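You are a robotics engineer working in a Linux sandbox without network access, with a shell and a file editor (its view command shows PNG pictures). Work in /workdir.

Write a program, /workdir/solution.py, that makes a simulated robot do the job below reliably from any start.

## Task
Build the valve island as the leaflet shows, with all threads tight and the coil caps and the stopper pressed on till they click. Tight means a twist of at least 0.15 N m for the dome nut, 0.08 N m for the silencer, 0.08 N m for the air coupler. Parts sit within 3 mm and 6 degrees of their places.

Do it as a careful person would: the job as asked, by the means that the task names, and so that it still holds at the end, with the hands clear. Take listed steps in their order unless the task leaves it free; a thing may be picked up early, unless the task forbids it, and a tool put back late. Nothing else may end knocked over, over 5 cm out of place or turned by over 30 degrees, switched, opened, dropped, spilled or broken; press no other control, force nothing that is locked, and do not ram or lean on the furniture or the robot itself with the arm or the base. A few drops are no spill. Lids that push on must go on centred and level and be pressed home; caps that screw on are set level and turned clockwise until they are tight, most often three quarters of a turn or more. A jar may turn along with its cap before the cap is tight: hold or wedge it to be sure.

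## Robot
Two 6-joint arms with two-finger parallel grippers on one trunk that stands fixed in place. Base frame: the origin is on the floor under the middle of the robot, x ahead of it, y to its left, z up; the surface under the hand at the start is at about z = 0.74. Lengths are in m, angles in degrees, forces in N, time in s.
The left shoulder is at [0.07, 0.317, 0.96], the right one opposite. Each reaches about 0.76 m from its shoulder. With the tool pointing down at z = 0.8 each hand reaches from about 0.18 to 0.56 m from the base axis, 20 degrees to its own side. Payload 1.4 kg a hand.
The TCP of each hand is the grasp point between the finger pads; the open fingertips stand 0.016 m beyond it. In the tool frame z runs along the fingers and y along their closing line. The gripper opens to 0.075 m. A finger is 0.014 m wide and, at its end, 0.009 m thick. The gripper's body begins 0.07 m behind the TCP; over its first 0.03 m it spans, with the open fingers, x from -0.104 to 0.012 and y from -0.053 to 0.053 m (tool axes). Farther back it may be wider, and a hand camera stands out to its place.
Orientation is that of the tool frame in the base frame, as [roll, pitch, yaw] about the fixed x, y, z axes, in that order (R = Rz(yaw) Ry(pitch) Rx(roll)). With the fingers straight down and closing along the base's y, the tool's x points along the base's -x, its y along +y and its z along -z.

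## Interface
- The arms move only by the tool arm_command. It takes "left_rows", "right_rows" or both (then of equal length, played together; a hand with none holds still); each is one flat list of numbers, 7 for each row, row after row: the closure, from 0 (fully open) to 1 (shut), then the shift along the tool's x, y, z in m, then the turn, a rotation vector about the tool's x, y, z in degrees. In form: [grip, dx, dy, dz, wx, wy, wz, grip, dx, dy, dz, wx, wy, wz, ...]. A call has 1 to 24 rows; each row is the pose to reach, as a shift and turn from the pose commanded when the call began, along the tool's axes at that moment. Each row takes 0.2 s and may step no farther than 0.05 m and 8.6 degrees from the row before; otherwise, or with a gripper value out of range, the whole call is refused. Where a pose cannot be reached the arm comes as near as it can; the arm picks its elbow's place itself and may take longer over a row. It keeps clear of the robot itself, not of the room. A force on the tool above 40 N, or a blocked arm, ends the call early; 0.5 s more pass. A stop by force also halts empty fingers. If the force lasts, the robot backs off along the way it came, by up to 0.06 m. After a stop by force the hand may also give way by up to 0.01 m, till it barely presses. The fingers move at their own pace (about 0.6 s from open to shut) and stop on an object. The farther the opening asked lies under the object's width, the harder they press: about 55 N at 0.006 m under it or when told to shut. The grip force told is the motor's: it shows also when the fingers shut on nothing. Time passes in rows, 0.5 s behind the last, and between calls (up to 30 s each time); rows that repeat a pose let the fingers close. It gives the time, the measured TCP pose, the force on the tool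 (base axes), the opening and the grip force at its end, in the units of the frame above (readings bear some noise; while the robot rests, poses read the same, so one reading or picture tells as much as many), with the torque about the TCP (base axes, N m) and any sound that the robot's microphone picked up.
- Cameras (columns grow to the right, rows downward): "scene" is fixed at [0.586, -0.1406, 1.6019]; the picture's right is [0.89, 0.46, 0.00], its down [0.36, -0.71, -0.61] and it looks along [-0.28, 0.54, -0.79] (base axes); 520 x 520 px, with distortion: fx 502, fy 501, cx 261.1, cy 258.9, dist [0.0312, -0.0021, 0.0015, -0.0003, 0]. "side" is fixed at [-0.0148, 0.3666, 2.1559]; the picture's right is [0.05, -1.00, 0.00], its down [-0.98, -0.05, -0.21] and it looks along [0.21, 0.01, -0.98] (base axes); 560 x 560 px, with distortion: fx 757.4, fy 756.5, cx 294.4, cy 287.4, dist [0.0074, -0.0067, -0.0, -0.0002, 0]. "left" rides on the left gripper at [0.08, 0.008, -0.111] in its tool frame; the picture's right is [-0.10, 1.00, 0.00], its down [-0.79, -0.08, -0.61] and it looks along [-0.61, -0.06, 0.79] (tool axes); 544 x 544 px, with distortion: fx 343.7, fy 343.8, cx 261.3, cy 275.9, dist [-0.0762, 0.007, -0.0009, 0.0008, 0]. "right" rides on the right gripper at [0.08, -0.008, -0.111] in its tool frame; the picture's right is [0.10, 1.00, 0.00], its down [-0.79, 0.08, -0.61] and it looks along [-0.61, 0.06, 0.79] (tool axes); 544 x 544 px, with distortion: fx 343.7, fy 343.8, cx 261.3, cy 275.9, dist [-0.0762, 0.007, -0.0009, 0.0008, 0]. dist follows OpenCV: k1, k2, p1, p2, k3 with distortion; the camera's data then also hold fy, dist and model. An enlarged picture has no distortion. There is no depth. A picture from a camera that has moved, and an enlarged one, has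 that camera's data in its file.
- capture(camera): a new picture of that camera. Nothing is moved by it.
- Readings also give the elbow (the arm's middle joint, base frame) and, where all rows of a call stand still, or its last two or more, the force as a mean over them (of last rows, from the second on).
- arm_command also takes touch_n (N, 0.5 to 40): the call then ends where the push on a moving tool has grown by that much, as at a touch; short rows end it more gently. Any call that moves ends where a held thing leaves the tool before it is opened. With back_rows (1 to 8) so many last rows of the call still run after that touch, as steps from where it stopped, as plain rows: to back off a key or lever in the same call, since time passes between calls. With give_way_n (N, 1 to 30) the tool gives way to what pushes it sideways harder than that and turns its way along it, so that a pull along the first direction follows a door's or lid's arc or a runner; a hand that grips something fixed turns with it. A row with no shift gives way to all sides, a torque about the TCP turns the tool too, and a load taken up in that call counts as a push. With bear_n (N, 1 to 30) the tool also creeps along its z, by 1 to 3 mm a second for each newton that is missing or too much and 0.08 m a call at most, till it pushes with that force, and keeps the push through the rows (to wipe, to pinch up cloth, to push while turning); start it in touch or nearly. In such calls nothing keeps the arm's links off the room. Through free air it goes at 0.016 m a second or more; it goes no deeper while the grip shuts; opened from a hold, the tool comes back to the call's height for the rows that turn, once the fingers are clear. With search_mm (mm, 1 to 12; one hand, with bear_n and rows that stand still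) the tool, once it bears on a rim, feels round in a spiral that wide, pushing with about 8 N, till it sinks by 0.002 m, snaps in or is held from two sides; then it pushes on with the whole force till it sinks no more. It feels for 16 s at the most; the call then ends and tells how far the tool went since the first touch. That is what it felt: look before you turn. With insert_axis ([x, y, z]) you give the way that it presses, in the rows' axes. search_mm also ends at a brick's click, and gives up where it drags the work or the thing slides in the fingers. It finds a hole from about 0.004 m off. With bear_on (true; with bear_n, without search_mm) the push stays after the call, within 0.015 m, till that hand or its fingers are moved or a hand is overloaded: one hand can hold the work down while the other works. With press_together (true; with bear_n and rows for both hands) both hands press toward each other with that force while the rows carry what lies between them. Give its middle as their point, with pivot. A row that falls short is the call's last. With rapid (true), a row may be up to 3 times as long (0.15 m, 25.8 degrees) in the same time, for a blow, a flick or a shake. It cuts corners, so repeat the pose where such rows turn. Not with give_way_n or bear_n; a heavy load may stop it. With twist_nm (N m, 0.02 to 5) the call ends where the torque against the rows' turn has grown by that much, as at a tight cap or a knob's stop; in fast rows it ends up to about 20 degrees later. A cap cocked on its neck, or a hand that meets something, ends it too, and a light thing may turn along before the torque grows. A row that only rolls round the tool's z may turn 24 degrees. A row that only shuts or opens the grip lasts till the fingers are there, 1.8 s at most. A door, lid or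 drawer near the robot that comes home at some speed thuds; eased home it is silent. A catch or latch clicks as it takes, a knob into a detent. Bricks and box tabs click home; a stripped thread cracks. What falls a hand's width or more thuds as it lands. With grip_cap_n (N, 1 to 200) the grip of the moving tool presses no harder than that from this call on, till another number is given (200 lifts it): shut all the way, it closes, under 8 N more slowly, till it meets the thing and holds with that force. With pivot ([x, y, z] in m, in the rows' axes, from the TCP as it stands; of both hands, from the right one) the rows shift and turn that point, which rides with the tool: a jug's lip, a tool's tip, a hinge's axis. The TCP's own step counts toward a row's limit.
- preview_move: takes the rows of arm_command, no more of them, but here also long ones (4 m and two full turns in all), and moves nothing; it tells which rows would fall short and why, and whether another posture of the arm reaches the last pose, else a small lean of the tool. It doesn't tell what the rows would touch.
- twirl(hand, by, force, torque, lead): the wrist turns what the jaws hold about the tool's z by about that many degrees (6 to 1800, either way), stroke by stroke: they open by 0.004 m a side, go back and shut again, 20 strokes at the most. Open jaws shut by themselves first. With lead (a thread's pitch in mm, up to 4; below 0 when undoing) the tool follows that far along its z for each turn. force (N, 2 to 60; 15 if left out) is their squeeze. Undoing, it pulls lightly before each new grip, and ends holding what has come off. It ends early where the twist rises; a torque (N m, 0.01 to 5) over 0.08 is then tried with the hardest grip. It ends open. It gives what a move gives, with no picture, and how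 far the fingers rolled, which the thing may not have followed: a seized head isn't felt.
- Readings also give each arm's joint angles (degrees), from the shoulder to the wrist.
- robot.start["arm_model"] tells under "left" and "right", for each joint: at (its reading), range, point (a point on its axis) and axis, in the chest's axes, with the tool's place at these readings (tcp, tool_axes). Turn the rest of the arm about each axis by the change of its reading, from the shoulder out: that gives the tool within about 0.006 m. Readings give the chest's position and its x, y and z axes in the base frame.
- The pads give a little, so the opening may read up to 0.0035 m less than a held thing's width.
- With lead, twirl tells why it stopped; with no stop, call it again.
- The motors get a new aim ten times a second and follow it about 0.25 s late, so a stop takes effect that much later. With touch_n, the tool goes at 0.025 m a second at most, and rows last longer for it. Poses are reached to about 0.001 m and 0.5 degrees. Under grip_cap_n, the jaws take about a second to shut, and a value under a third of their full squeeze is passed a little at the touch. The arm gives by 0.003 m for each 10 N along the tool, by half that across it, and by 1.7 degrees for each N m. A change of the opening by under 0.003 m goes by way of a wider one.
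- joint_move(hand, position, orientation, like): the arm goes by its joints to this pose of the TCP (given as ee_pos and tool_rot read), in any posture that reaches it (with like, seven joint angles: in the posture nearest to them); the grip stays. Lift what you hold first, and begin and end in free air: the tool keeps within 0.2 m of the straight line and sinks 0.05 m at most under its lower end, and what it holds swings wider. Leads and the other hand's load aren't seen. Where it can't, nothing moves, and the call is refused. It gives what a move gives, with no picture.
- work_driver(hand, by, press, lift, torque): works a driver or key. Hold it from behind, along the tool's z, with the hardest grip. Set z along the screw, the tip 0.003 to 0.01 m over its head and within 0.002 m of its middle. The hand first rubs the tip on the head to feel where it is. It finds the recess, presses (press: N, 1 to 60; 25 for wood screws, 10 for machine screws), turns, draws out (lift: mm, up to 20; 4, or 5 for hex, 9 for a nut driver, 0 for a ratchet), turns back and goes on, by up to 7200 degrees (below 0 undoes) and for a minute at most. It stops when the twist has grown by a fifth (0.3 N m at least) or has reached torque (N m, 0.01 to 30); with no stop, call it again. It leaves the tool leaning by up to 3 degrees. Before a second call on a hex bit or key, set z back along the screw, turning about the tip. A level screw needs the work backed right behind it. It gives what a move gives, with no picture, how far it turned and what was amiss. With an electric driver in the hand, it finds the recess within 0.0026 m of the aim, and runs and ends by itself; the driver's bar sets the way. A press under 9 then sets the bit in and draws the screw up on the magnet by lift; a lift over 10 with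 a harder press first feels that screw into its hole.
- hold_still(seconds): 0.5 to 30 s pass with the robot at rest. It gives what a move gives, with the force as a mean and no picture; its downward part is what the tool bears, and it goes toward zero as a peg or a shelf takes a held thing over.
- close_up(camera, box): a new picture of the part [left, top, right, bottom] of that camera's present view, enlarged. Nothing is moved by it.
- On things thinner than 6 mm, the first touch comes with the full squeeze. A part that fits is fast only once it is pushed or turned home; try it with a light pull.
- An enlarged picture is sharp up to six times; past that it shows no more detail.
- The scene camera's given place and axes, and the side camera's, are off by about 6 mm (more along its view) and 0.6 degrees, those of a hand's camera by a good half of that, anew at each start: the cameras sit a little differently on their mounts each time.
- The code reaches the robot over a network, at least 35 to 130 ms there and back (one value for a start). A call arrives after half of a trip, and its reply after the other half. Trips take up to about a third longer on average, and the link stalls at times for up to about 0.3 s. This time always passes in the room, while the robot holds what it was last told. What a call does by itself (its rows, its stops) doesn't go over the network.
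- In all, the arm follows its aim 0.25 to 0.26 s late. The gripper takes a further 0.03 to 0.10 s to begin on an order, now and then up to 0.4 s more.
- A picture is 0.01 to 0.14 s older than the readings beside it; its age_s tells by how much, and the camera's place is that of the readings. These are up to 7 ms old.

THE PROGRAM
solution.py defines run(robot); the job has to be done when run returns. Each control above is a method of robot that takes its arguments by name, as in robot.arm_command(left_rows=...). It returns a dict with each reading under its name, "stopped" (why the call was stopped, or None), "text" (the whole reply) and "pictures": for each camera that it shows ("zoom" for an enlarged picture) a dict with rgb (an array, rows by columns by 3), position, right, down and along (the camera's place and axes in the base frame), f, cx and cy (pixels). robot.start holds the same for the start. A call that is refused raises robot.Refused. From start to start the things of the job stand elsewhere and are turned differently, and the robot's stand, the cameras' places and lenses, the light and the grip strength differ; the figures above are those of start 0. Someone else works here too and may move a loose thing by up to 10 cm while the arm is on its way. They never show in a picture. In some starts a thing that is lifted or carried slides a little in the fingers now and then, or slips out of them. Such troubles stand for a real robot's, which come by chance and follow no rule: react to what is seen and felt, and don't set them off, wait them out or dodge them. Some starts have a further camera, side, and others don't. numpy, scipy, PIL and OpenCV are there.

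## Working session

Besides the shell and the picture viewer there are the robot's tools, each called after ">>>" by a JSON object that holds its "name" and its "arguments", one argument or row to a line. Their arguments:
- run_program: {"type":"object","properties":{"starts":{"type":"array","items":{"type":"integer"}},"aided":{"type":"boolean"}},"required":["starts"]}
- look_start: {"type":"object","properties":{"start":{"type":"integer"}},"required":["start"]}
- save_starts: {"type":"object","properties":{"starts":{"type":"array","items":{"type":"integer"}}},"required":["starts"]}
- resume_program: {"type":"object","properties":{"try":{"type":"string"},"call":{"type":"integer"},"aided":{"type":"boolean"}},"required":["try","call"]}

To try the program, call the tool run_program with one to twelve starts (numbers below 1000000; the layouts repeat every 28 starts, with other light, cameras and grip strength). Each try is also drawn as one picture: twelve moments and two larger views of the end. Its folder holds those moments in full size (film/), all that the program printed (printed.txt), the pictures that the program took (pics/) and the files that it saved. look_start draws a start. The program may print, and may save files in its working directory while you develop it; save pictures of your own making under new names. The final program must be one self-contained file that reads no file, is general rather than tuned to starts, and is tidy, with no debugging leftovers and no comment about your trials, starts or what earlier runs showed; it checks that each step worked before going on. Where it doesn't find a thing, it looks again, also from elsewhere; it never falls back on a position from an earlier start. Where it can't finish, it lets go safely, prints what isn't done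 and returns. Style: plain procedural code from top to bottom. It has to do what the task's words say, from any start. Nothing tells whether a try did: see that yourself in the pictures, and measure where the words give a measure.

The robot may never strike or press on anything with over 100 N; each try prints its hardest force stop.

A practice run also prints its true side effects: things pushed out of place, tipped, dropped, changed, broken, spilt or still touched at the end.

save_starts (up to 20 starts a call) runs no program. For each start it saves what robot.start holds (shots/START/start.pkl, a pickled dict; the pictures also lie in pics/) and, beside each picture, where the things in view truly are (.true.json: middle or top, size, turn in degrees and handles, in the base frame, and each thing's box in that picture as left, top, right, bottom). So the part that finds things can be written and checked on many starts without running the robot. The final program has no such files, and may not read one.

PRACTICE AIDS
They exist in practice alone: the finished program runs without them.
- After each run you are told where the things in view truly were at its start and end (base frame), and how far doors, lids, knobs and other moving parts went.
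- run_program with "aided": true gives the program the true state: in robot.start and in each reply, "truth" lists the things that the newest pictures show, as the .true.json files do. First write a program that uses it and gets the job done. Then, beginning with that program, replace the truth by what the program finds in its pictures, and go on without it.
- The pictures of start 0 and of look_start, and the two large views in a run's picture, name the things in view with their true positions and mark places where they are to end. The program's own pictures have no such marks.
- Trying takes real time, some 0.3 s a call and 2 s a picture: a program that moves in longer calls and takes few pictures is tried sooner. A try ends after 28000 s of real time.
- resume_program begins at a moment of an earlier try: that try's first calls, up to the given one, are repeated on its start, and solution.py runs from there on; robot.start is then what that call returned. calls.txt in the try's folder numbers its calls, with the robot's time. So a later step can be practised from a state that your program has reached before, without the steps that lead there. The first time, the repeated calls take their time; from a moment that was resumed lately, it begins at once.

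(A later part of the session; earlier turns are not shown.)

```bash
cd /workdir; wc -l src/*; cat dev/build.py; cat src/i_routes.py
```

```text
   176 src/a_geometry.py
   156 src/b_shapes.py
    42 src/c_colours.py
   357 src/d_vision.py
   161 src/e_calibration.py
   164 src/f_motion.py
   263 src/g_finding.py
   218 src/h_looking.py
   383 src/i_routes.py
   333 src/j_grasps.py
   326 src/k_handling.py
   191 src/k_pushing.py
   251 src/l_mounting.py
   248 src/n_job.py
  3269 total
import glob
def source(): return ''.join(open(f).read() for f in sorted(glob.glob('/workdir/src/*.py')))
def build(path='/workdir/dev/prog.py'): open(path,'w').write(source())
if __name__=='__main__': build()


# ---------------------------------------------------------------- keeping clear of things

FIXED_COLUMNS = np.array([[0.0415, 0, 1, 0, 0.1265, 0.434, 0, 0.868, 0.795], [-0.04, 0, 1, 0, 0, 0, 0.05, 2.5, 0]])
FOLDED = np.array([0, -5, 102, 72, 0, 0]) * DEG
PARKED = 95 * DEG
FAR_SIDE = np.array([-10, 0, 10]) * MM


@functools.lru_cache(64)
def hand_balls(opening):
    """Balls (x, y, z, radius) in the tool frame that hold the fingers, the gripper's body, the camera and the wrist."""
    balls = []
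    for z in (16, 12.5, 9, 5, 1, -3, -8, -13, -19, -26, -34, -44, -58):
        heel, thick = np.interp(z, [-44, 16], [-95, -7]), np.interp(z, [-44, -2, 16], [21, 9, 5])
        balls += [(x, side * (opening / 2 / MM + y), z, 0.05 * (16 - z))
                  for x in np.linspace(heel, 7, 4) for y in (0.2 * thick, thick) for side in (-1, 1)]
    balls += [(x, y, -76, 12) for x in np.linspace(-98, 6, 6) for y in np.linspace(-47, 47, 6)]
    balls += [(x, y, -130, 21) for x in (72, 88) for y in (-10, 10)] + [(x, 0, -150, 16) for x in (20, 45)]
    balls += [(-44, 0, z, 52) for z in (-125, -170, -215)]
    return np.array(balls) * MM


def arm_balls(hand, q):
    """Middles and radii of coarse balls that hold a whole arm."""
    T, _, (base, lift, elbow, wrist, _, _) = linkage(hand, q)
    k = np.linspace(0, 1, 7)[:, None]
    hand_points = apply(T, np.array([[-44, 0, -170], [-44, 0, -120], [-44, 25, -70], [-44, -25, -70], [-15, 25, -20], [-15, -25, -20], [70, 0, -135]]) * MM)
    return (np.vstack([base - 0.06 * UP, lift + (elbow - lift) * k, elbow + (wrist - elbow) * k, hand_points]),
            np.r_[np.full(15, 0.055), 0.06, 0.06, 0.065, 0.065, 0.04, 0.04, 0.035])


def obstacles(cell, without=()):
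    return np.vstack([FIXED_COLUMNS] + [columns_of(t) for t in cell.things if all(t is not other for other in without)])


def clearance(columns, poses, balls):
    """The narrowest gap between the balls and the columns at each tool pose; gaps over 3 cm are not told apart."""
    gaps, columns = np.full(len(poses), 0.03), columns.astype(np.float32)
    halves = abs(columns[:, 2:4]) * columns[:, 4:5] + abs(columns[:, [3, 2]]) * columns[:, 5:6] + columns[:, 6:7] + 0.03
    for first in range(0, len(poses), 256):
        points = apply_all(poses[first:first + 256], balls[:, :3]).reshape(-1, 3).astype(np.float32)
        radii = np.resize(balls[:, 3].astype(np.float32), len(points))
        for kind in (columns[:, 7] < TABLE + 0.05, columns[:, 7] >= TABLE + 0.05):
            some = np.flatnonzero(points[:, 2] - radii < columns[kind, 7].max(initial=0) + 0.03)
            (x, y, z), r = points[some].T.copy(), radii[some]
            west, east, south, north, low = x - r, x + r, y - r, y + r, z - r
            starts, ends = columns[:, :2] - halves, columns[:, :2] + halves
            near = (ends > [west.min(initial=9), south.min(initial=9)]) & (starts < [east.max(initial=-9), north.max(initial=-9)])
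            for k in np.flatnonzero(kind & near.all(1)):
                close = some[(low < columns[k, 7] + 0.03) & (east > starts[k, 0]) & (west < ends[k, 0]) & (north > starts[k, 1]) & (south < ends[k, 1])]
                if len(close):
                    np.minimum.at(gaps, first + close // len(balls), (gap_to(columns[k:k + 1], points[close]) - radii[close]).astype(float))
    return gaps


def above_table(poses, balls):
    return (poses[:, 2, :3] @ balls[:, :3].T - balls[:, 3]).min(1) + poses[:, 2, 3] - TABLE


def platform_gaps(eyes, targets):
    """By how much lines of sight clear the platform."""
    return gap_to(FIXED_COLUMNS[:1], np.linspace(targets, eyes, 24)).min(0)


def room_in_joints(q):
    """How far postures are from the nearest joint limit."""
    return np.minimum(q - LOWEST, HIGHEST - q).min(-1)


def gap_to_itself(hand, postures):
    """How much more room the hand has, at each posture, from the platform, the shoulder and the upper arm than the robot insists on."""
    balls = hand_balls(0.04)
    balls = balls[balls[:, 0] < 0.06]
    gaps, (T, _, (base, lift, elbow, *_)) = np.ones(len(postures)), linkage(hand, postures)
    near = np.flatnonzero(np.minimum(T[:, 0, 3], T[:, 0, 3] - 0.2 * T[:, 0, 2]) < 0.33)
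    for k in np.split(near, range(100, len(near), 100)):
        points = apply_all(T[k], balls[:, :3])
        own = np.hstack([np.linspace(base[k] - 0.1 * UP, base[k], 4, axis=1), np.linspace(lift[k], elbow[k], 8, axis=1)])
        squares = norm(own)[..., None] ** 2 + norm(points)[:, None] ** 2 - 2 * own @ points.transpose(0, 2, 1)
        to_arm = (np.sqrt(abs(squares)) - np.repeat([0.085, 0.073], [4, 8])[:, None]).min(1)
        gaps[k] = (np.minimum(gap_to(FIXED_COLUMNS, points) - 2 * MM, to_arm) - balls[:, 3]).min(1)
    return gaps


def gaps_along(cell, hand, postures, columns):
    """The narrowest gap of the hand, its load and the forearm at each of some postures."""
    arm = cell.arms[hand]
    balls = np.vstack([hand_balls(max(arm.width, arm.opening)), np.c_[arm.load, np.zeros(len(arm.load))]])
    postures = np.array(postures)
    poses = tool_pose(cell, hand, q=postures)
    gaps = np.minimum(clearance(columns, poses, balls), above_table(poses, balls))
    forearms = np.linspace(*linkage(hand, postures)[2][2:4], 7, axis=1)
    gaps = np.minimum(gaps, gap_to(columns[columns[:, 7] > 0.85], forearms).min(1) - 0.055)
    return np.minimum(gaps, 3 * gap_to_itself(hand, postures))


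def raised(cell, hand, q, height):
    """The posture with the tool lifted to a height, and drawn in as far as that needs."""
    T = tool_pose(cell, hand, q=q)
    inward = (shoulder(hand) - T[:3, 3]) * [1, 1, 0]
    trials = joints_for(cell, hand, np.array([moved(T, UP * max(height - T[2, 3], 0) + inward * k) for k in np.arange(0, 0.4, 0.02)]))
    trials[:, 3:] = np.clip(trials[:, 3:], LOWEST[3:] + [0.1, 0.1, 0.01], HIGHEST[3:] - [0.1, 0.1, 0.01])
    good = np.flatnonzero((room_in_joints(trials) > 0) & (trials[:, 2] > STRETCHED + 5 * DEG))
    return trials[good[0]] if len(good) else q


def route(cell, hand, goal, without=()):
    """Joint readings, row by row, on a short way to a posture that keeps clear of things."""
    arm, columns = cell.arms[hand], obstacles(cell, without)
    wanted = 0.022 if arm.calibrated else 0.03
    ends = gaps_along(cell, hand, [arm.q, goal], columns) - 3 * MM
    lifts = [[raised(cell, hand, q, height) for q in (arm.q, goal)] for height in (0.83, 0.87, 0.92, 0.98)]
    folded = [FOLDED + q * [1, 0, 0, 0, 0, 1] for q in (arm.q, goal)]
    choices = [[], *lifts[:3], [lifts[1][0], (folded[0] + folded[1]) / 2, lifts[1][1]], lifts[3],
               [lifts[2][0], *folded, lifts[2][1]], [lifts[3][0], *folded, lifts[3][1]]]
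    best, widest = None, -np.inf
    for stops in choices:
        stops = [arm.q, *stops, goal]
        rows = [q for a, b in zip(stops, stops[1:]) if norm(b - a) > 0.1 * DEG for q in swing(hand, a, b)] or [goal]
        fine = np.array([a + (b - a) * k for a, b in zip([arm.q] + rows, rows) for k in (0.5, 1)])
        places = forward(hand, np.array([arm.q, *fine]))[:, :3, 3]
        leeway = np.minimum(ends[0] + 0.3 * norm((places[1:] - places[0])[:, :2]), ends[1] + 0.3 * norm((places[1:] - places[-1])[:, :2]))
        margin = (gaps_along(cell, hand, fine, columns) - np.minimum(leeway, wanted)).min()
        if margin > widest:
            best, widest = rows, margin
        if margin >= -1e-6:
            break
    return best


def park(cell, hand):
    """Folds an arm away to its own side."""
    goal = FOLDED + [SIDE[hand] * PARKED, 0, 0, 0, 0, 0]
    if abs(cell.arms[hand].q - goal).max() > 8 * DEG:
        drive(cell, hand, [row(q) for q in route(cell, hand, goal)])


def travel(cell, hand, goal, opening=None, without=(), ending=()):
    """Takes an arm to a posture and on through some more, after moving the other arm out of the way.

    Before it stretches out, the arm stops once, so that its aim is known well enough not to overreach.
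    """
    park(cell, "left" if hand == "right" else "right")
    postures = route(cell, hand, goal, without)
    stop = max((k for k, q in enumerate(postures) if q[2] > STRETCHED + 5 * DEG), default=0)
    if stop and goal[2] < STRETCHED - 5 * DEG:
        drive(cell, hand, [row(q, opening) for q in postures[:stop + 1] + [postures[stop]]])
        postures = postures[stop + 1:]
    *postures, before, last = [cell.arms[hand].q, *postures]
    postures = [*postures, before, *[before + (last - before) * k for k in (0.55, 0.85, 1)], *ending][1:]
    drive(cell, hand, [row(q, opening) for q in postures + postures[-1:]])
    if norm(cell.arms[hand].force) > FREE_AIR_FORCE:
        raise trouble(cell.arms[hand], f"the {hand} hand does not come to rest in free air")


def viewpoints(cell, hand, target, distances, count, random):
    """Safe postures from which a hand's camera sees a point above its fingers, each with the direction of the view."""
    arm = cell.arms[hand]
    heading = np.arctan2(*(target - shoulder(hand))[1::-1])
    yaw, pitch, roll, right, down, distance = random.uniform([-1.9, -0.6, -0.4, -0.15, -0.36, distances[0]],
                                                             [1.9, 0.5, 0.4, 0.15, -0.2, distances[1]], (count, 6)).T
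    R, sights = turn(2, heading + yaw) @ turn(1, pitch) @ turn(0, roll) @ FINGERS_DOWN, np.c_[right, down, np.ones(count)]
    sights = apply(camera_in_tool(cell, hand), sights * (distance / norm(sights))[:, None])
    poses = pose(R, target - (R @ sights[..., None])[..., 0])
    q, eyes = joints_for(cell, hand, poses), (poses @ camera_in_tool(cell, hand))[:, :3, 3]
    rays = (target - eyes) / distance[:, None]
    balls = np.vstack([hand_balls(FULL_OPENING), np.c_[arm.load, np.zeros(len(arm.load))]]) + [0, 0, 0, 0 if arm.calibrated else 0.03]
    good = (room_in_joints(q) > 8 * DEG) & (rays[:, 2] < -0.62) & (above_table(poses, balls) > 0.04)
    good &= (q[:, 1] > -15 * DEG) & (q[:, 0] * SIDE[hand] > -70 * DEG) & (q[:, 2] > STRETCHED - 5 * DEG) & (platform_gaps(eyes, target) > 8 * MM)
    good[good] = clearance(obstacles(cell), poses[good], balls) > 0.025
    good[good] = gap_to_itself(hand, q[good]) > 0.01
    return q[good], rays[good]


# ---------------------------------------------------------------- getting to know the place

def calibrate(cell, hand):
    """Looks at the manifold from several postures and at the fingertips, till the arm's errors are known."""
    arm, random = cell.arms[hand], np.random.default_rng(1)
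    visited, found = [], 0
    for attempt in range(9):
        target = apply(manifold_pose(cell), np.array([0, 0, PLATE * MM]))
        q, rays = viewpoints(cell, hand, target, (0.2, 0.32) if found else (0.3, 0.36), 1500, random)
        if not len(q):
            continue
        if found:
            novelty = np.min([norm((q - other) * [1.5, 1, 1, 1, 1, 0.5]) for other in visited], 0)
            goal = q[(novelty - 0.15 * norm(q - arm.q)).argmax()]
        else:
            goal = q[(rays[:, 2] + 0.2 * norm(q[:, 4:]) + 0.3 * attempt * random.random(len(q))).argmin()]
        travel(cell, hand, goal, 0.075 if attempt % 2 else 0.06)
        visited.append(goal)
        if attempt < 3:
            measure_fingers(cell, hand)
        found += measure_manifold(cell, shoot(cell, hand)) is not None
        arm.calibrated = found >= 3
        if found == 6:
            return True
    return arm.calibrated


def spot_manifold(cell):
    """Seeks the manifold with the scene camera, then with the hands' cameras; gives the scene's view and its pose in that."""
    for attempt, y in enumerate((0.1, -0.15, 0.35) * 2):
        cell.bench = pose(turn(2, -np.pi / 2), [0.55, y, TABLE])
        if attempt < 3:
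            view = scene = scene_view(cell, table_places(pose(p=TABLE * UP), (0.12, 0.9), (-0.75, 0.9)))
        else:
            view = look_at(cell, np.array([0.42, y, TABLE]), (0.42, 0.5))
        work = view and find_manifold(view, cell.work, np.array([0.4, 0.1, TABLE]), 0.42, (3 if view.hand else 0.5) * DEG)
        if work:
            set_manifold(cell, work.pose, (25 if view.hand else 7) * MM)
            cell.things, seen = [work], inverse(scene.pose) @ work.pose
            refresh(cell)
            return scene, None if view.hand else seen
    raise RuntimeError("the manifold is not to be found")


def get_bearings(cell):
    """Finds the manifold and the leaflet, and calibrates both arms and the scene camera."""
    for hand in SIDE:
        park(cell, hand)
    view, seen = spot_manifold(cell)

    def place_bench():
        work = cell.things[0]
        if seen is not None:
            view.pose = cell.lenses["scene"].pose = work.pose @ inverse(seen)
        cell.bench = bench_of(work.pose)
        view.table = bench_colour(cell, view)
        cell.things = [work, find_leaflet(view, [work])]

    place_bench()
    for hand in sorted(SIDE, key=lambda hand: SIDE[hand] * cell.bench[1, 3]):
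        calibrate(cell, hand)
    if not working_hands(cell):
        raise RuntimeError("neither hand's camera finds the manifold")
    learn(cell, lambda x, now=cell.x[MANIFOLD].copy(): x[MANIFOLD] - now, np.eye(3) / (0.05 * MM) ** 2)
    place_bench()


def shortfall(cell, kind):
    """How many things of a kind are yet to be found."""
    return WANTED.get(kind, 1) - sum(thing.kind == kind for thing in cell.things)


def take_stock(cell, view):
    """Drops the loose things that a view should show and does not, or that were in doubt, and adds those that it shows anew.

    A clear find is added even to a full count while one of its kind is out of sight, for that one may have been moved.
    """
    unseen = []
    for thing in [t for t in cell.things if t.seat is None and t.kind != "leaflet"]:
        rating = rate(view, thing, others_than(cell, thing), 4 * MM)[0] if in_front(view, thing) else None
        if rating is None or rating.seen <= 0.55:
            unseen.append(thing.kind)
        elif thing.edges < 0.48 or not convincing(rating, thing.edges) if thing.kind in WANTED else rating.fit < 0.45:
            cell.things = others_than(cell, thing)
    for thing in discover(view, cell.things, cell.bench):
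        if shortfall(cell, thing.kind) > 0 or thing.kind in unseen and thing.edges > 0.6 and thing.rating.seen > 0.8:
            cell.things.append(thing)


def survey(cell):
    """Folds both arms away and finds the loose things anew with the scene camera; gives its view."""
    for hand in SIDE:
        park(cell, hand)
    view = scene_view(cell, table_places(cell.bench, (-0.62, 0.62), (-0.2, 0.42)))
    take_stock(cell, view)
    return view


def in_plain_view(cell, view, places):
    """Whether a view would show a small part at each of some places on the table."""
    pixels = pixels_of(view, places + FAR_SIDE)
    covered = sample((paint_things(view, cell.things) | view.hidden).astype(np.float32), pixels[None])[0] > 0
    near = norm(places - view.pose[:3, 3]) < view.f[0] / 850
    return in_sight(view, pixels, 20) & ~covered & near & ((places - view.pose[:3, 3]) @ view.pose[:3, 2] > 0)


def look_at(cell, target, distances):
    """Takes a hand to where its camera looks steeply down on a point, and gives its picture, or None."""
    for hand in [cell.holder] if cell.holder else sorted(working_hands(cell) or SIDE, key=lambda hand: norm(target - shoulder(hand))):
        q, rays = viewpoints(cell, hand, target, distances, 600, cell.random)
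        if len(q):
            hidden = np.interp(platform_gaps(target - rays * distances[0], target), [0, 0.04], [0.8, 0])
            best = (rays[:, 2] + hidden + 0.1 * norm(q - cell.arms[hand].q) + 0.15 * cell.random.random(len(q))).argmin()
            travel(cell, hand, q[best], None if cell.holder else FULL_OPENING)
            return shoot(cell, hand)
    return None


def regain_manifold(cell):
    """Seeks the manifold round the place where it was lost, with the hands' cameras and the scene's in turn."""
    last = manifold_pose(cell)
    for attempt in range(6):
        if attempt % 3 == 2:
            view = scene_view(cell, table_places(last, (-0.26, 0.26), (-0.18, 0.18)))
        else:
            view = look_at(cell, last[:3, 3], (0.3, 0.4))
        work = view and find_manifold(view, cell.work, last[:3, 3], 0.14, 0.5 * DEG)
        if work:
            set_manifold(cell, work.pose, 6 * MM)
            refresh(cell)
            if not view.hand or measure_manifold(cell, view):
                return
    loosen_manifold(cell, 12 * MM)
    raise RuntimeError("the manifold is not to be found")


def hints(cell, view):
    """Places where a view shows the colours of missing things that it could not make out, and those of doubtful things."""
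    codes = colour_codes(cv2.blur(view.rgb, (3, 3)), view.table)
    stuffs = {stuff for kind in itertools.chain(*SEARCH_ORDER) if shortfall(cell, kind) > 0 for stuff in MODELS[kind].sign}
    places = [on_level(view, pixel, TABLE + 0.01)[0] for stuff in sorted(stuffs) for pixel in blobs(view, codes, stuff, cell.things, cell.bench)]
    doubted = [t for t in cell.things if t.kind in WANTED and t.seat is None and t.edges < 0.55]
    return places + [middle_of(thing) for thing in filter(None, doubted + [cell.handled])]


def prospects(cameras, places):
    """How well a hand's camera at each of some poses (rows) would show a part at each of some places on the table (columns)."""
    targets, eyes = places + FAR_SIDE, cameras[:, None, :3, 3]
    x, y, z = np.moveaxis((targets - eyes) @ cameras[:, :3, :3], -1, 0)
    shown = (abs(x) < 0.62 * z) & (y > -0.65 * z) & (y < -0.08 * z)
    for height in FIXED_COLUMNS[0, 7:9]:
        passing = targets + (eyes - targets) * (height - targets[:, 2:]) / (eyes - targets)[..., 2:]
        shown &= gap_to(FIXED_COLUMNS[:1], passing) > 8 * MM
    return shown * np.interp(norm(targets - eyes), [0.28, 0.4], [1, 0])


def best_outlook(cell, places, need):
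    """The hand and the posture whose view promises most for places that need a look, or None."""
    best = None
    for k, hand in itertools.product(cell.random.choice(len(places), 8, p=need ** 2 / (need ** 2).sum()), working_hands(cell)):
        q = viewpoints(cell, hand, places[k] + FAR_SIDE, (0.2, 0.3), 300, cell.random)[0][:20]
        if len(q):
            shown = prospects(tool_pose(cell, hand, q=q) @ camera_in_tool(cell, hand), places)
            gains = shown @ need ** 2 * np.exp(-0.1 * norm(q - cell.arms[hand].q))
            if best is None or gains.max() > best.gain:
                best = Record(gain=gains.max(), hand=hand, q=q[gains.argmax()], shown=shown[gains.argmax()])
    return best


def search(cell, view, enough, looks):
    """Looks over the table with the hands' cameras, first where a scene view is blind or in doubt, till enough() holds."""
    places = table_places(cell.bench, (-0.54, 0.54), (-0.14, 0.32))
    places = places[places[:, 0] > 0.14]
    x, y, _ = apply(inverse(cell.bench), places).T
    need = np.exp(-np.maximum(abs(x) - 0.36, 0) / 0.08 - np.maximum(abs(y - 0.08) - 0.15, 0) / 0.06)
    need *= np.where(in_plain_view(cell, view, places) | (gap_to(obstacles(cell)[1:], places) < 0), 1, np.interp(places[:, 0], [0.17, 0.22], [7, 4]))
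    need += np.max([np.zeros(len(places))] + [14 * np.exp(-norm((places - hint)[:, :2]) / 0.04) for hint in hints(cell, view)], 0)
    for attempt in range(looks):
        if enough():
            return
        outlook = best_outlook(cell, places, need)
        if outlook is not None:
            travel(cell, outlook.hand, outlook.q, FULL_OPENING)
            view = shoot(cell, outlook.hand)
            take_stock(cell, view)
            need *= (1 - 0.5 * outlook.shown) * np.where(in_plain_view(cell, view, places), 0.35, 1)


def take_inventory(cell):
    """Finds all things; the table is sure to reach as far as they are spread."""
    search(cell, survey(cell), lambda: all(shortfall(cell, kind) <= 0 for kind in itertools.chain(*SEARCH_ORDER)), 10)
    corners = [apply(t.pose, MODELS[t.kind].corners)[:, :2] for t in cell.things if t.kind not in ("leaflet", "driver")]
    cell.ground = ConvexHull(np.vstack(corners)).equations


def new_cell(robot):
    start = robot.start
    lenses = {name: view_of(start["pictures"][name]) for name in ("scene", "left", "right")}
    for lens in lenses.values():
        lens.tables = []
    size = PART.stop
    cell = Record(robot=robot, arms={hand: new_arm(hand, start) for hand in SIDE}, lenses=lenses, clock=0.0, sounds="",
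                  things=[], work=MODELS["manifold"], tried=[], handled=None, random=np.random.default_rng(0),
                  x=np.zeros(size), P=np.zeros((size, size)), manifold_start=np.eye(4), part_start=np.eye(4), holder=None)
    for hand, where in ARM_STATE.items():
        cell.x[where], cell.P[where, where] = ARM_USUAL, first_doubt(hand)
    return cell
```

```bash
cd /workdir; cat src/n_job.py; cat dev/ed.py; cat dev/full.py
```

```text
# ---------------------------------------------------------------- the leaflet

def step(kind, places, height, entry, rest=0, lead=0.0):
    """Parts of one kind: their poses on the manifold, and how far above them they meet their pins or holes, and their threads.

    Half hidden by the fingers, a part looks farther from the camera than it is, by lead.
    """
    return [Record(kind=kind, pose=pose(p=np.array([x, y, height]) * MM), entry=entry * MM, rest=rest * MM, lead=lead * MM) for x, y in places]


STEPS = [step("gasket", [(x, -12) for x in STATIONS], PLATE, 12),
         step("valve", [(x, -12) for x in STATIONS], PLATE + 3, 9.5, lead=0.4),
         step("bar", [(0, -12)], 57, 15),
         step("nut", STUDS, 65, 7.1, 5.9, lead=0.4),
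         step("coil", [(x, 25) for x in STATIONS], 39, 35, lead=1.7),
         step("cap", [(x, 25) for x in STATIONS], 65, 10, lead=1.1),
         step("silencer", VENTS, PLATE - 6, 7, 3, lead=1.0),
         step("coupler", [AIR_IN], PLATE - 6, 7.6, 3, lead=0.5),
         step("stopper", [FITTING], 26.5, 13, lead=1.3)]
SEATS = list(itertools.chain(*STEPS))
PATIENCE = 800


def occupant(cell, seat):
    """The part that is on a seat, if any."""
    return next((t for t in cell.things if t.kind == seat.kind and t.seat is not None and norm((t.seat - seat.pose)[:2, 3]) < 5 * MM), None)


def is_done(cell, seat):
    return occupant(cell, seat) is not None and occupant(cell, seat).fast


def loose_parts(cell, kind):
    return [t for t in cell.things if t.kind == kind and t.seat is None]


def surroundings(cell, thing):
    """The obstacles as they will stand when a part's turn comes."""
    earlier = list(itertools.takewhile(lambda seat: seat.kind != thing.kind, SEATS))
    gone = [t for t in cell.things if any(t.kind == seat.kind for seat in earlier)]
    built = [columns_of(Record(kind=seat.kind, pose=manifold_pose(cell) @ seat.pose)) for seat in earlier]
    return np.vstack([obstacles(cell, [thing] + gone)] + built)


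def adopt(cell, seat):
    """A part that is taken for loose but stands square on a seat becomes that seat's, yet to be checked."""
    driven = seat.kind in THREADED + PRESSED
    for thing in loose_parts(cell, seat.kind):
        own = inverse(manifold_pose(cell)) @ thing.pose
        offset, yaw = (own - seat.pose)[:3, 3], np.arctan2(own[1, 0], own[0, 0])
        if norm(offset[:2]) < 3 * MM and own[2, 2] > 0.99 and offset[2] < (seat.entry + MM if driven else 2 * MM):
            if driven or np.cos(yaw * MODELS[seat.kind].symmetry) > 0.98:
                thing.seat = pose(turn(2, yaw if driven else np.round(yaw / np.pi) * np.pi), seat.pose[:3, 3] + UP * np.clip(offset[2], 0, seat.rest))
                return thing
    return None


def free_hands(cell):
    """Lets go of a part on its seat, draws the hands up, and sets a loose part down."""
    if cell.holder is not None:
        work_fingers(cell, cell.holder, 0)
    if cell.holder is not None and cell.arms[cell.holder].width < 3 * MM:
        cell.arms[cell.holder].load, cell.holder = np.zeros((0, 3)), None
    if cell.holder is not None and cell.handled.seat is not None:
        let_go(cell, cell.holder, cell.handled)
    for hand, arm in cell.arms.items():
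        if arm.opening == 0 and hand != cell.holder:
            work_fingers(cell, hand, min(arm.width + 10 * MM, FULL_OPENING))
        if tool_pose(cell, hand)[2, 3] < TABLE + 0.1:
            draw_back(cell, hand)
    if cell.P[MANIFOLD, MANIFOLD][0, 0] > (10 * MM) ** 2:
        regain_manifold(cell)
    if cell.holder is not None:
        put_aside(cell, cell.handled)


def recover(cell):
    """After a mishap: frees the hands, forgets where the parts near it were, and looks anew."""
    free_hands(cell)
    if cell.handled is not None:
        place = middle_of(cell.handled)
        cell.things = [t for t in cell.things if t.seat is not None or t.kind not in WANTED or norm(middle_of(t) - place) > 0.08]
    loosen_manifold(cell, 2 * MM)
    survey(cell)


def recheck(cell):
    """Looks again at the gaskets and coils that nothing holds down yet, for a mishap may have pulled one off."""
    for seat in SEATS:
        stack = [t for t in cell.things if t.seat is not None and norm((t.seat - seat.pose)[:2, 3]) < MM]
        if seat.kind in ("gasket", "coil") and is_done(cell, seat) and len(stack) == 1:
            check_seat(cell, None, stack[0], seat)


def relay(cell, thing, shunned=None):
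    """Sets a part down where it will be easy to take, and far from a shunned place; gives False if no grasp is open on it."""
    def onward(spots, columns):
        costs = onward_costs(cell, next(seat for seat in SEATS if seat.kind == thing.kind), spots, columns)
        return costs if shunned is None else costs + np.interp(norm(spots[..., :3, 3] - shunned).ravel(), [0.12, 0.3], [15, 0])
    plan = plan_relay(cell, thing, onward)
    if plan.cost == np.inf or plan.grasp.cost > POOR_GRASP:
        return False
    if take(cell, plan):
        put_aside(cell, thing, onward)
    return True


def make_room(cell, thing):
    """Moves the nearest loose part out of a stranded one's way; gives False if there is none to move."""
    distance = lambda other: norm(middle_of(other) - middle_of(thing))
    near = [t for t in others_than(cell, thing) if t.kind in WANTED and t.seat is None and distance(t) < 0.14]
    return any(relay(cell, other, middle_of(thing)) for other in sorted(near, key=distance))


def bring_nearer(cell, thing):
    """Moves a stranded part by a poor grasp, or else pushes it or makes room for that; gives False if none of these is open."""
    return relay(cell, thing) or push_part(cell, thing) or make_room(cell, thing)


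def may_roll_off(cell, thing):
    """Whether a round part lies on its side, far out and so near another part that taking that one may set it rolling."""
    loose = [columns_of(t) for t in others_than(cell, thing) if t.kind in WANTED and t.seat is None]
    return (MODELS[thing.kind].symmetry == ROUND and thing.pose[2, 2] < 0.5 and len(loose) > 0
            and min(norm((middle_of(thing) - shoulder(hand))[:2]) for hand in SIDE) > 0.58
            and gap_to(np.vstack(loose), middle_of(thing) * [1, 1, 0]) < 35 * MM)


def gather(cell):
    """While the bar is still free to push with, finds all parts, and brings up those that no grasp will suit when their turn comes."""
    left_alone, upset, sought = [], False, False
    complete = lambda: all(shortfall(cell, kind) <= 0 for kind in WANTED)
    cell.tried = []
    for attempt in range(14):
        try:
            if upset:
                recover(cell)
            upset = False
            if not sought and not complete():
                sought = True
                search(cell, survey(cell), complete, 14)
            parts = [t for kind in WANTED if kind != "bar" for t in loose_parts(cell, kind) if all(t is not other for other in left_alone)]
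            thing = next((t for t in parts if may_roll_off(cell, t) or stranded(cell, t)), None)
            if thing is None:
                return
            if not bring_nearer(cell, thing):
                left_alone.append(thing)
        except (RuntimeError, cell.robot.Refused) as mishap:
            print(f"gathering: {mishap}")
            upset = True
    free_hands(cell)


def fetch(cell, seat):
    """Takes a loose part a step toward a seat; gives it once it has entered there, still held."""
    if not loose_parts(cell, seat.kind):
        search(cell, survey(cell), lambda: loose_parts(cell, seat.kind), 20)
    if not loose_parts(cell, seat.kind):
        raise RuntimeError(f"no {seat.kind} is to be found")
    plan = plan_move(cell, loose_parts(cell, seat.kind), seat)
    if plan is None or plan.cost > 2 * STRANDED:
        thing = loose_parts(cell, seat.kind)[0] if plan is None else plan.thing
        if stranded(cell, thing) and push_part(cell, thing):
            return None
    if plan is None:
        raise RuntimeError(f"no grasp is open on a {seat.kind}")
    if not take(cell, plan):
        return None
    if plan.seat is None:
        return put_aside(cell, plan.thing, functools.partial(onward_costs, cell, seat))
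    enter(cell, plan, seat)
    return plan.thing


def work_on(cell, seat):
    """Does the next thing that a seat needs: finds a part, moves it nearer, or fits and fastens it."""
    cell.sounds = ""
    thing = occupant(cell, seat) or adopt(cell, seat) or fetch(cell, seat)
    if thing is None:
        return
    cell.handled, hand = thing, cell.holder
    if thing.kind in THREADED:
        if hand is not None:
            start_thread(cell, hand, thing)
        hand = screw_in(cell, hand, thing, seat)
    elif hand is not None:
        press_home(cell, hand, over_seat(cell, thing.seat, 0), (8, 12) if thing.kind in PRESSED else (3,))
        if thing.kind == "bar" and seat_error(cell, thing.seat)[2] > 3 * MM:
            thing.seat = None
            raise RuntimeError("the bar has missed its studs")
        let_go(cell, hand, thing)
    elif thing.kind in PRESSED:
        hand = push_top(cell, thing)
        thing.presses += 1
    thing.fast = thing.kind not in PRESSED or clicked(cell) or thing.presses > 1
    check_seat(cell, hand, thing, seat)


def finish_seat(cell, seat):
    """Works on a seat, and on any earlier one that has come undone, till it is done or too many tries have failed."""
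    upset, mishaps, began = False, 0, cell.clock
    cell.tried = []
    for attempt in range(24):
        try:
            if upset:
                recover(cell)
                if mishaps % 4 == 2:
                    recheck(cell)
            upset = False
            work_on(cell, next(seat for seat in SEATS if not is_done(cell, seat)))
        except (RuntimeError, cell.robot.Refused) as mishap:
            print(f"{seat.kind}: {mishap}")
            upset, mishaps = True, mishaps + 1
        if is_done(cell, seat):
            return
        if mishaps > 12 or cell.clock - began > PATIENCE:
            break
    raise RuntimeError(f"the {seat.kind} could not be fitted")


def withdraw(cell):
    """Frees the hands and folds the arms away, as far as that goes."""
    for attempt in range(3):
        try:
            free_hands(cell)
            for hand in SIDE:
                park(cell, hand)
            return
        except (RuntimeError, cell.robot.Refused) as mishap:
            print(f"withdrawing: {mishap}")
            cell.P[MANIFOLD, MANIFOLD] = np.diag([5 * MM, 5 * MM, 2 * DEG]) ** 2


def run(robot):
    cell = new_cell(robot)
    try:
        get_bearings(cell)
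        take_inventory(cell)
        for seat in SEATS:
            if seat is SEATS[0] or seat.kind == "bar":
                gather(cell)
            finish_seat(cell, seat)
    except (RuntimeError, robot.Refused) as mishap:
        print(f"Giving up: {mishap}")
    withdraw(cell)
    missing = [seat.kind for seat in SEATS if not is_done(cell, seat)]
    print("Not done: " + ", ".join(missing) if missing else "The valve island is built.")
import glob,re
def sub(old,new,count=1):
    hits=[f for f in sorted(glob.glob('/workdir/src/*.py')) if old in open(f).read()]
    assert len(hits)==1,(len(hits),old[:80])
    s=open(hits[0]).read();assert count==0 or s.count(old)==count,(s.count(old),old[:80]);open(hits[0],'w').write(s.replace(old,new))
def put(code,after=None):
    """replace a top-level function (or add it after another one)"""
    code=code.strip('\n')+'\n';name=re.match(r'def (\w+)',code).group(1)
    for f in sorted(glob.glob('/workdir/src/*.py')):
        s=open(f).read();m=re.search(r'^def %s\(.*?(?=\n\n\n\S|\Z)'%(after or name),s,re.S|re.M)
        if m:
            old=m.group(0);tail='\n' if old.endswith('\n') else ''
            new=(old.rstrip('\n')+'\n\n\n' if after else '')+code.rstrip('\n')+tail
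            open(f,'w').write(s[:m.start()]+new+s[m.end():]);return
    raise Exception('no '+name)
def drop(name):
    for f in sorted(glob.glob('/workdir/src/*.py')):
        s=open(f).read();m=re.search(r'\n\n^def %s\(.*?(?:\n(?=\n\n\S)|\Z)'%name,s,re.S|re.M)
        if m:open(f,'w').write(s[:m.start()]+s[m.end():]);return
    raise Exception('no '+name)
from rig import *
run=guarded(prog.run)
```

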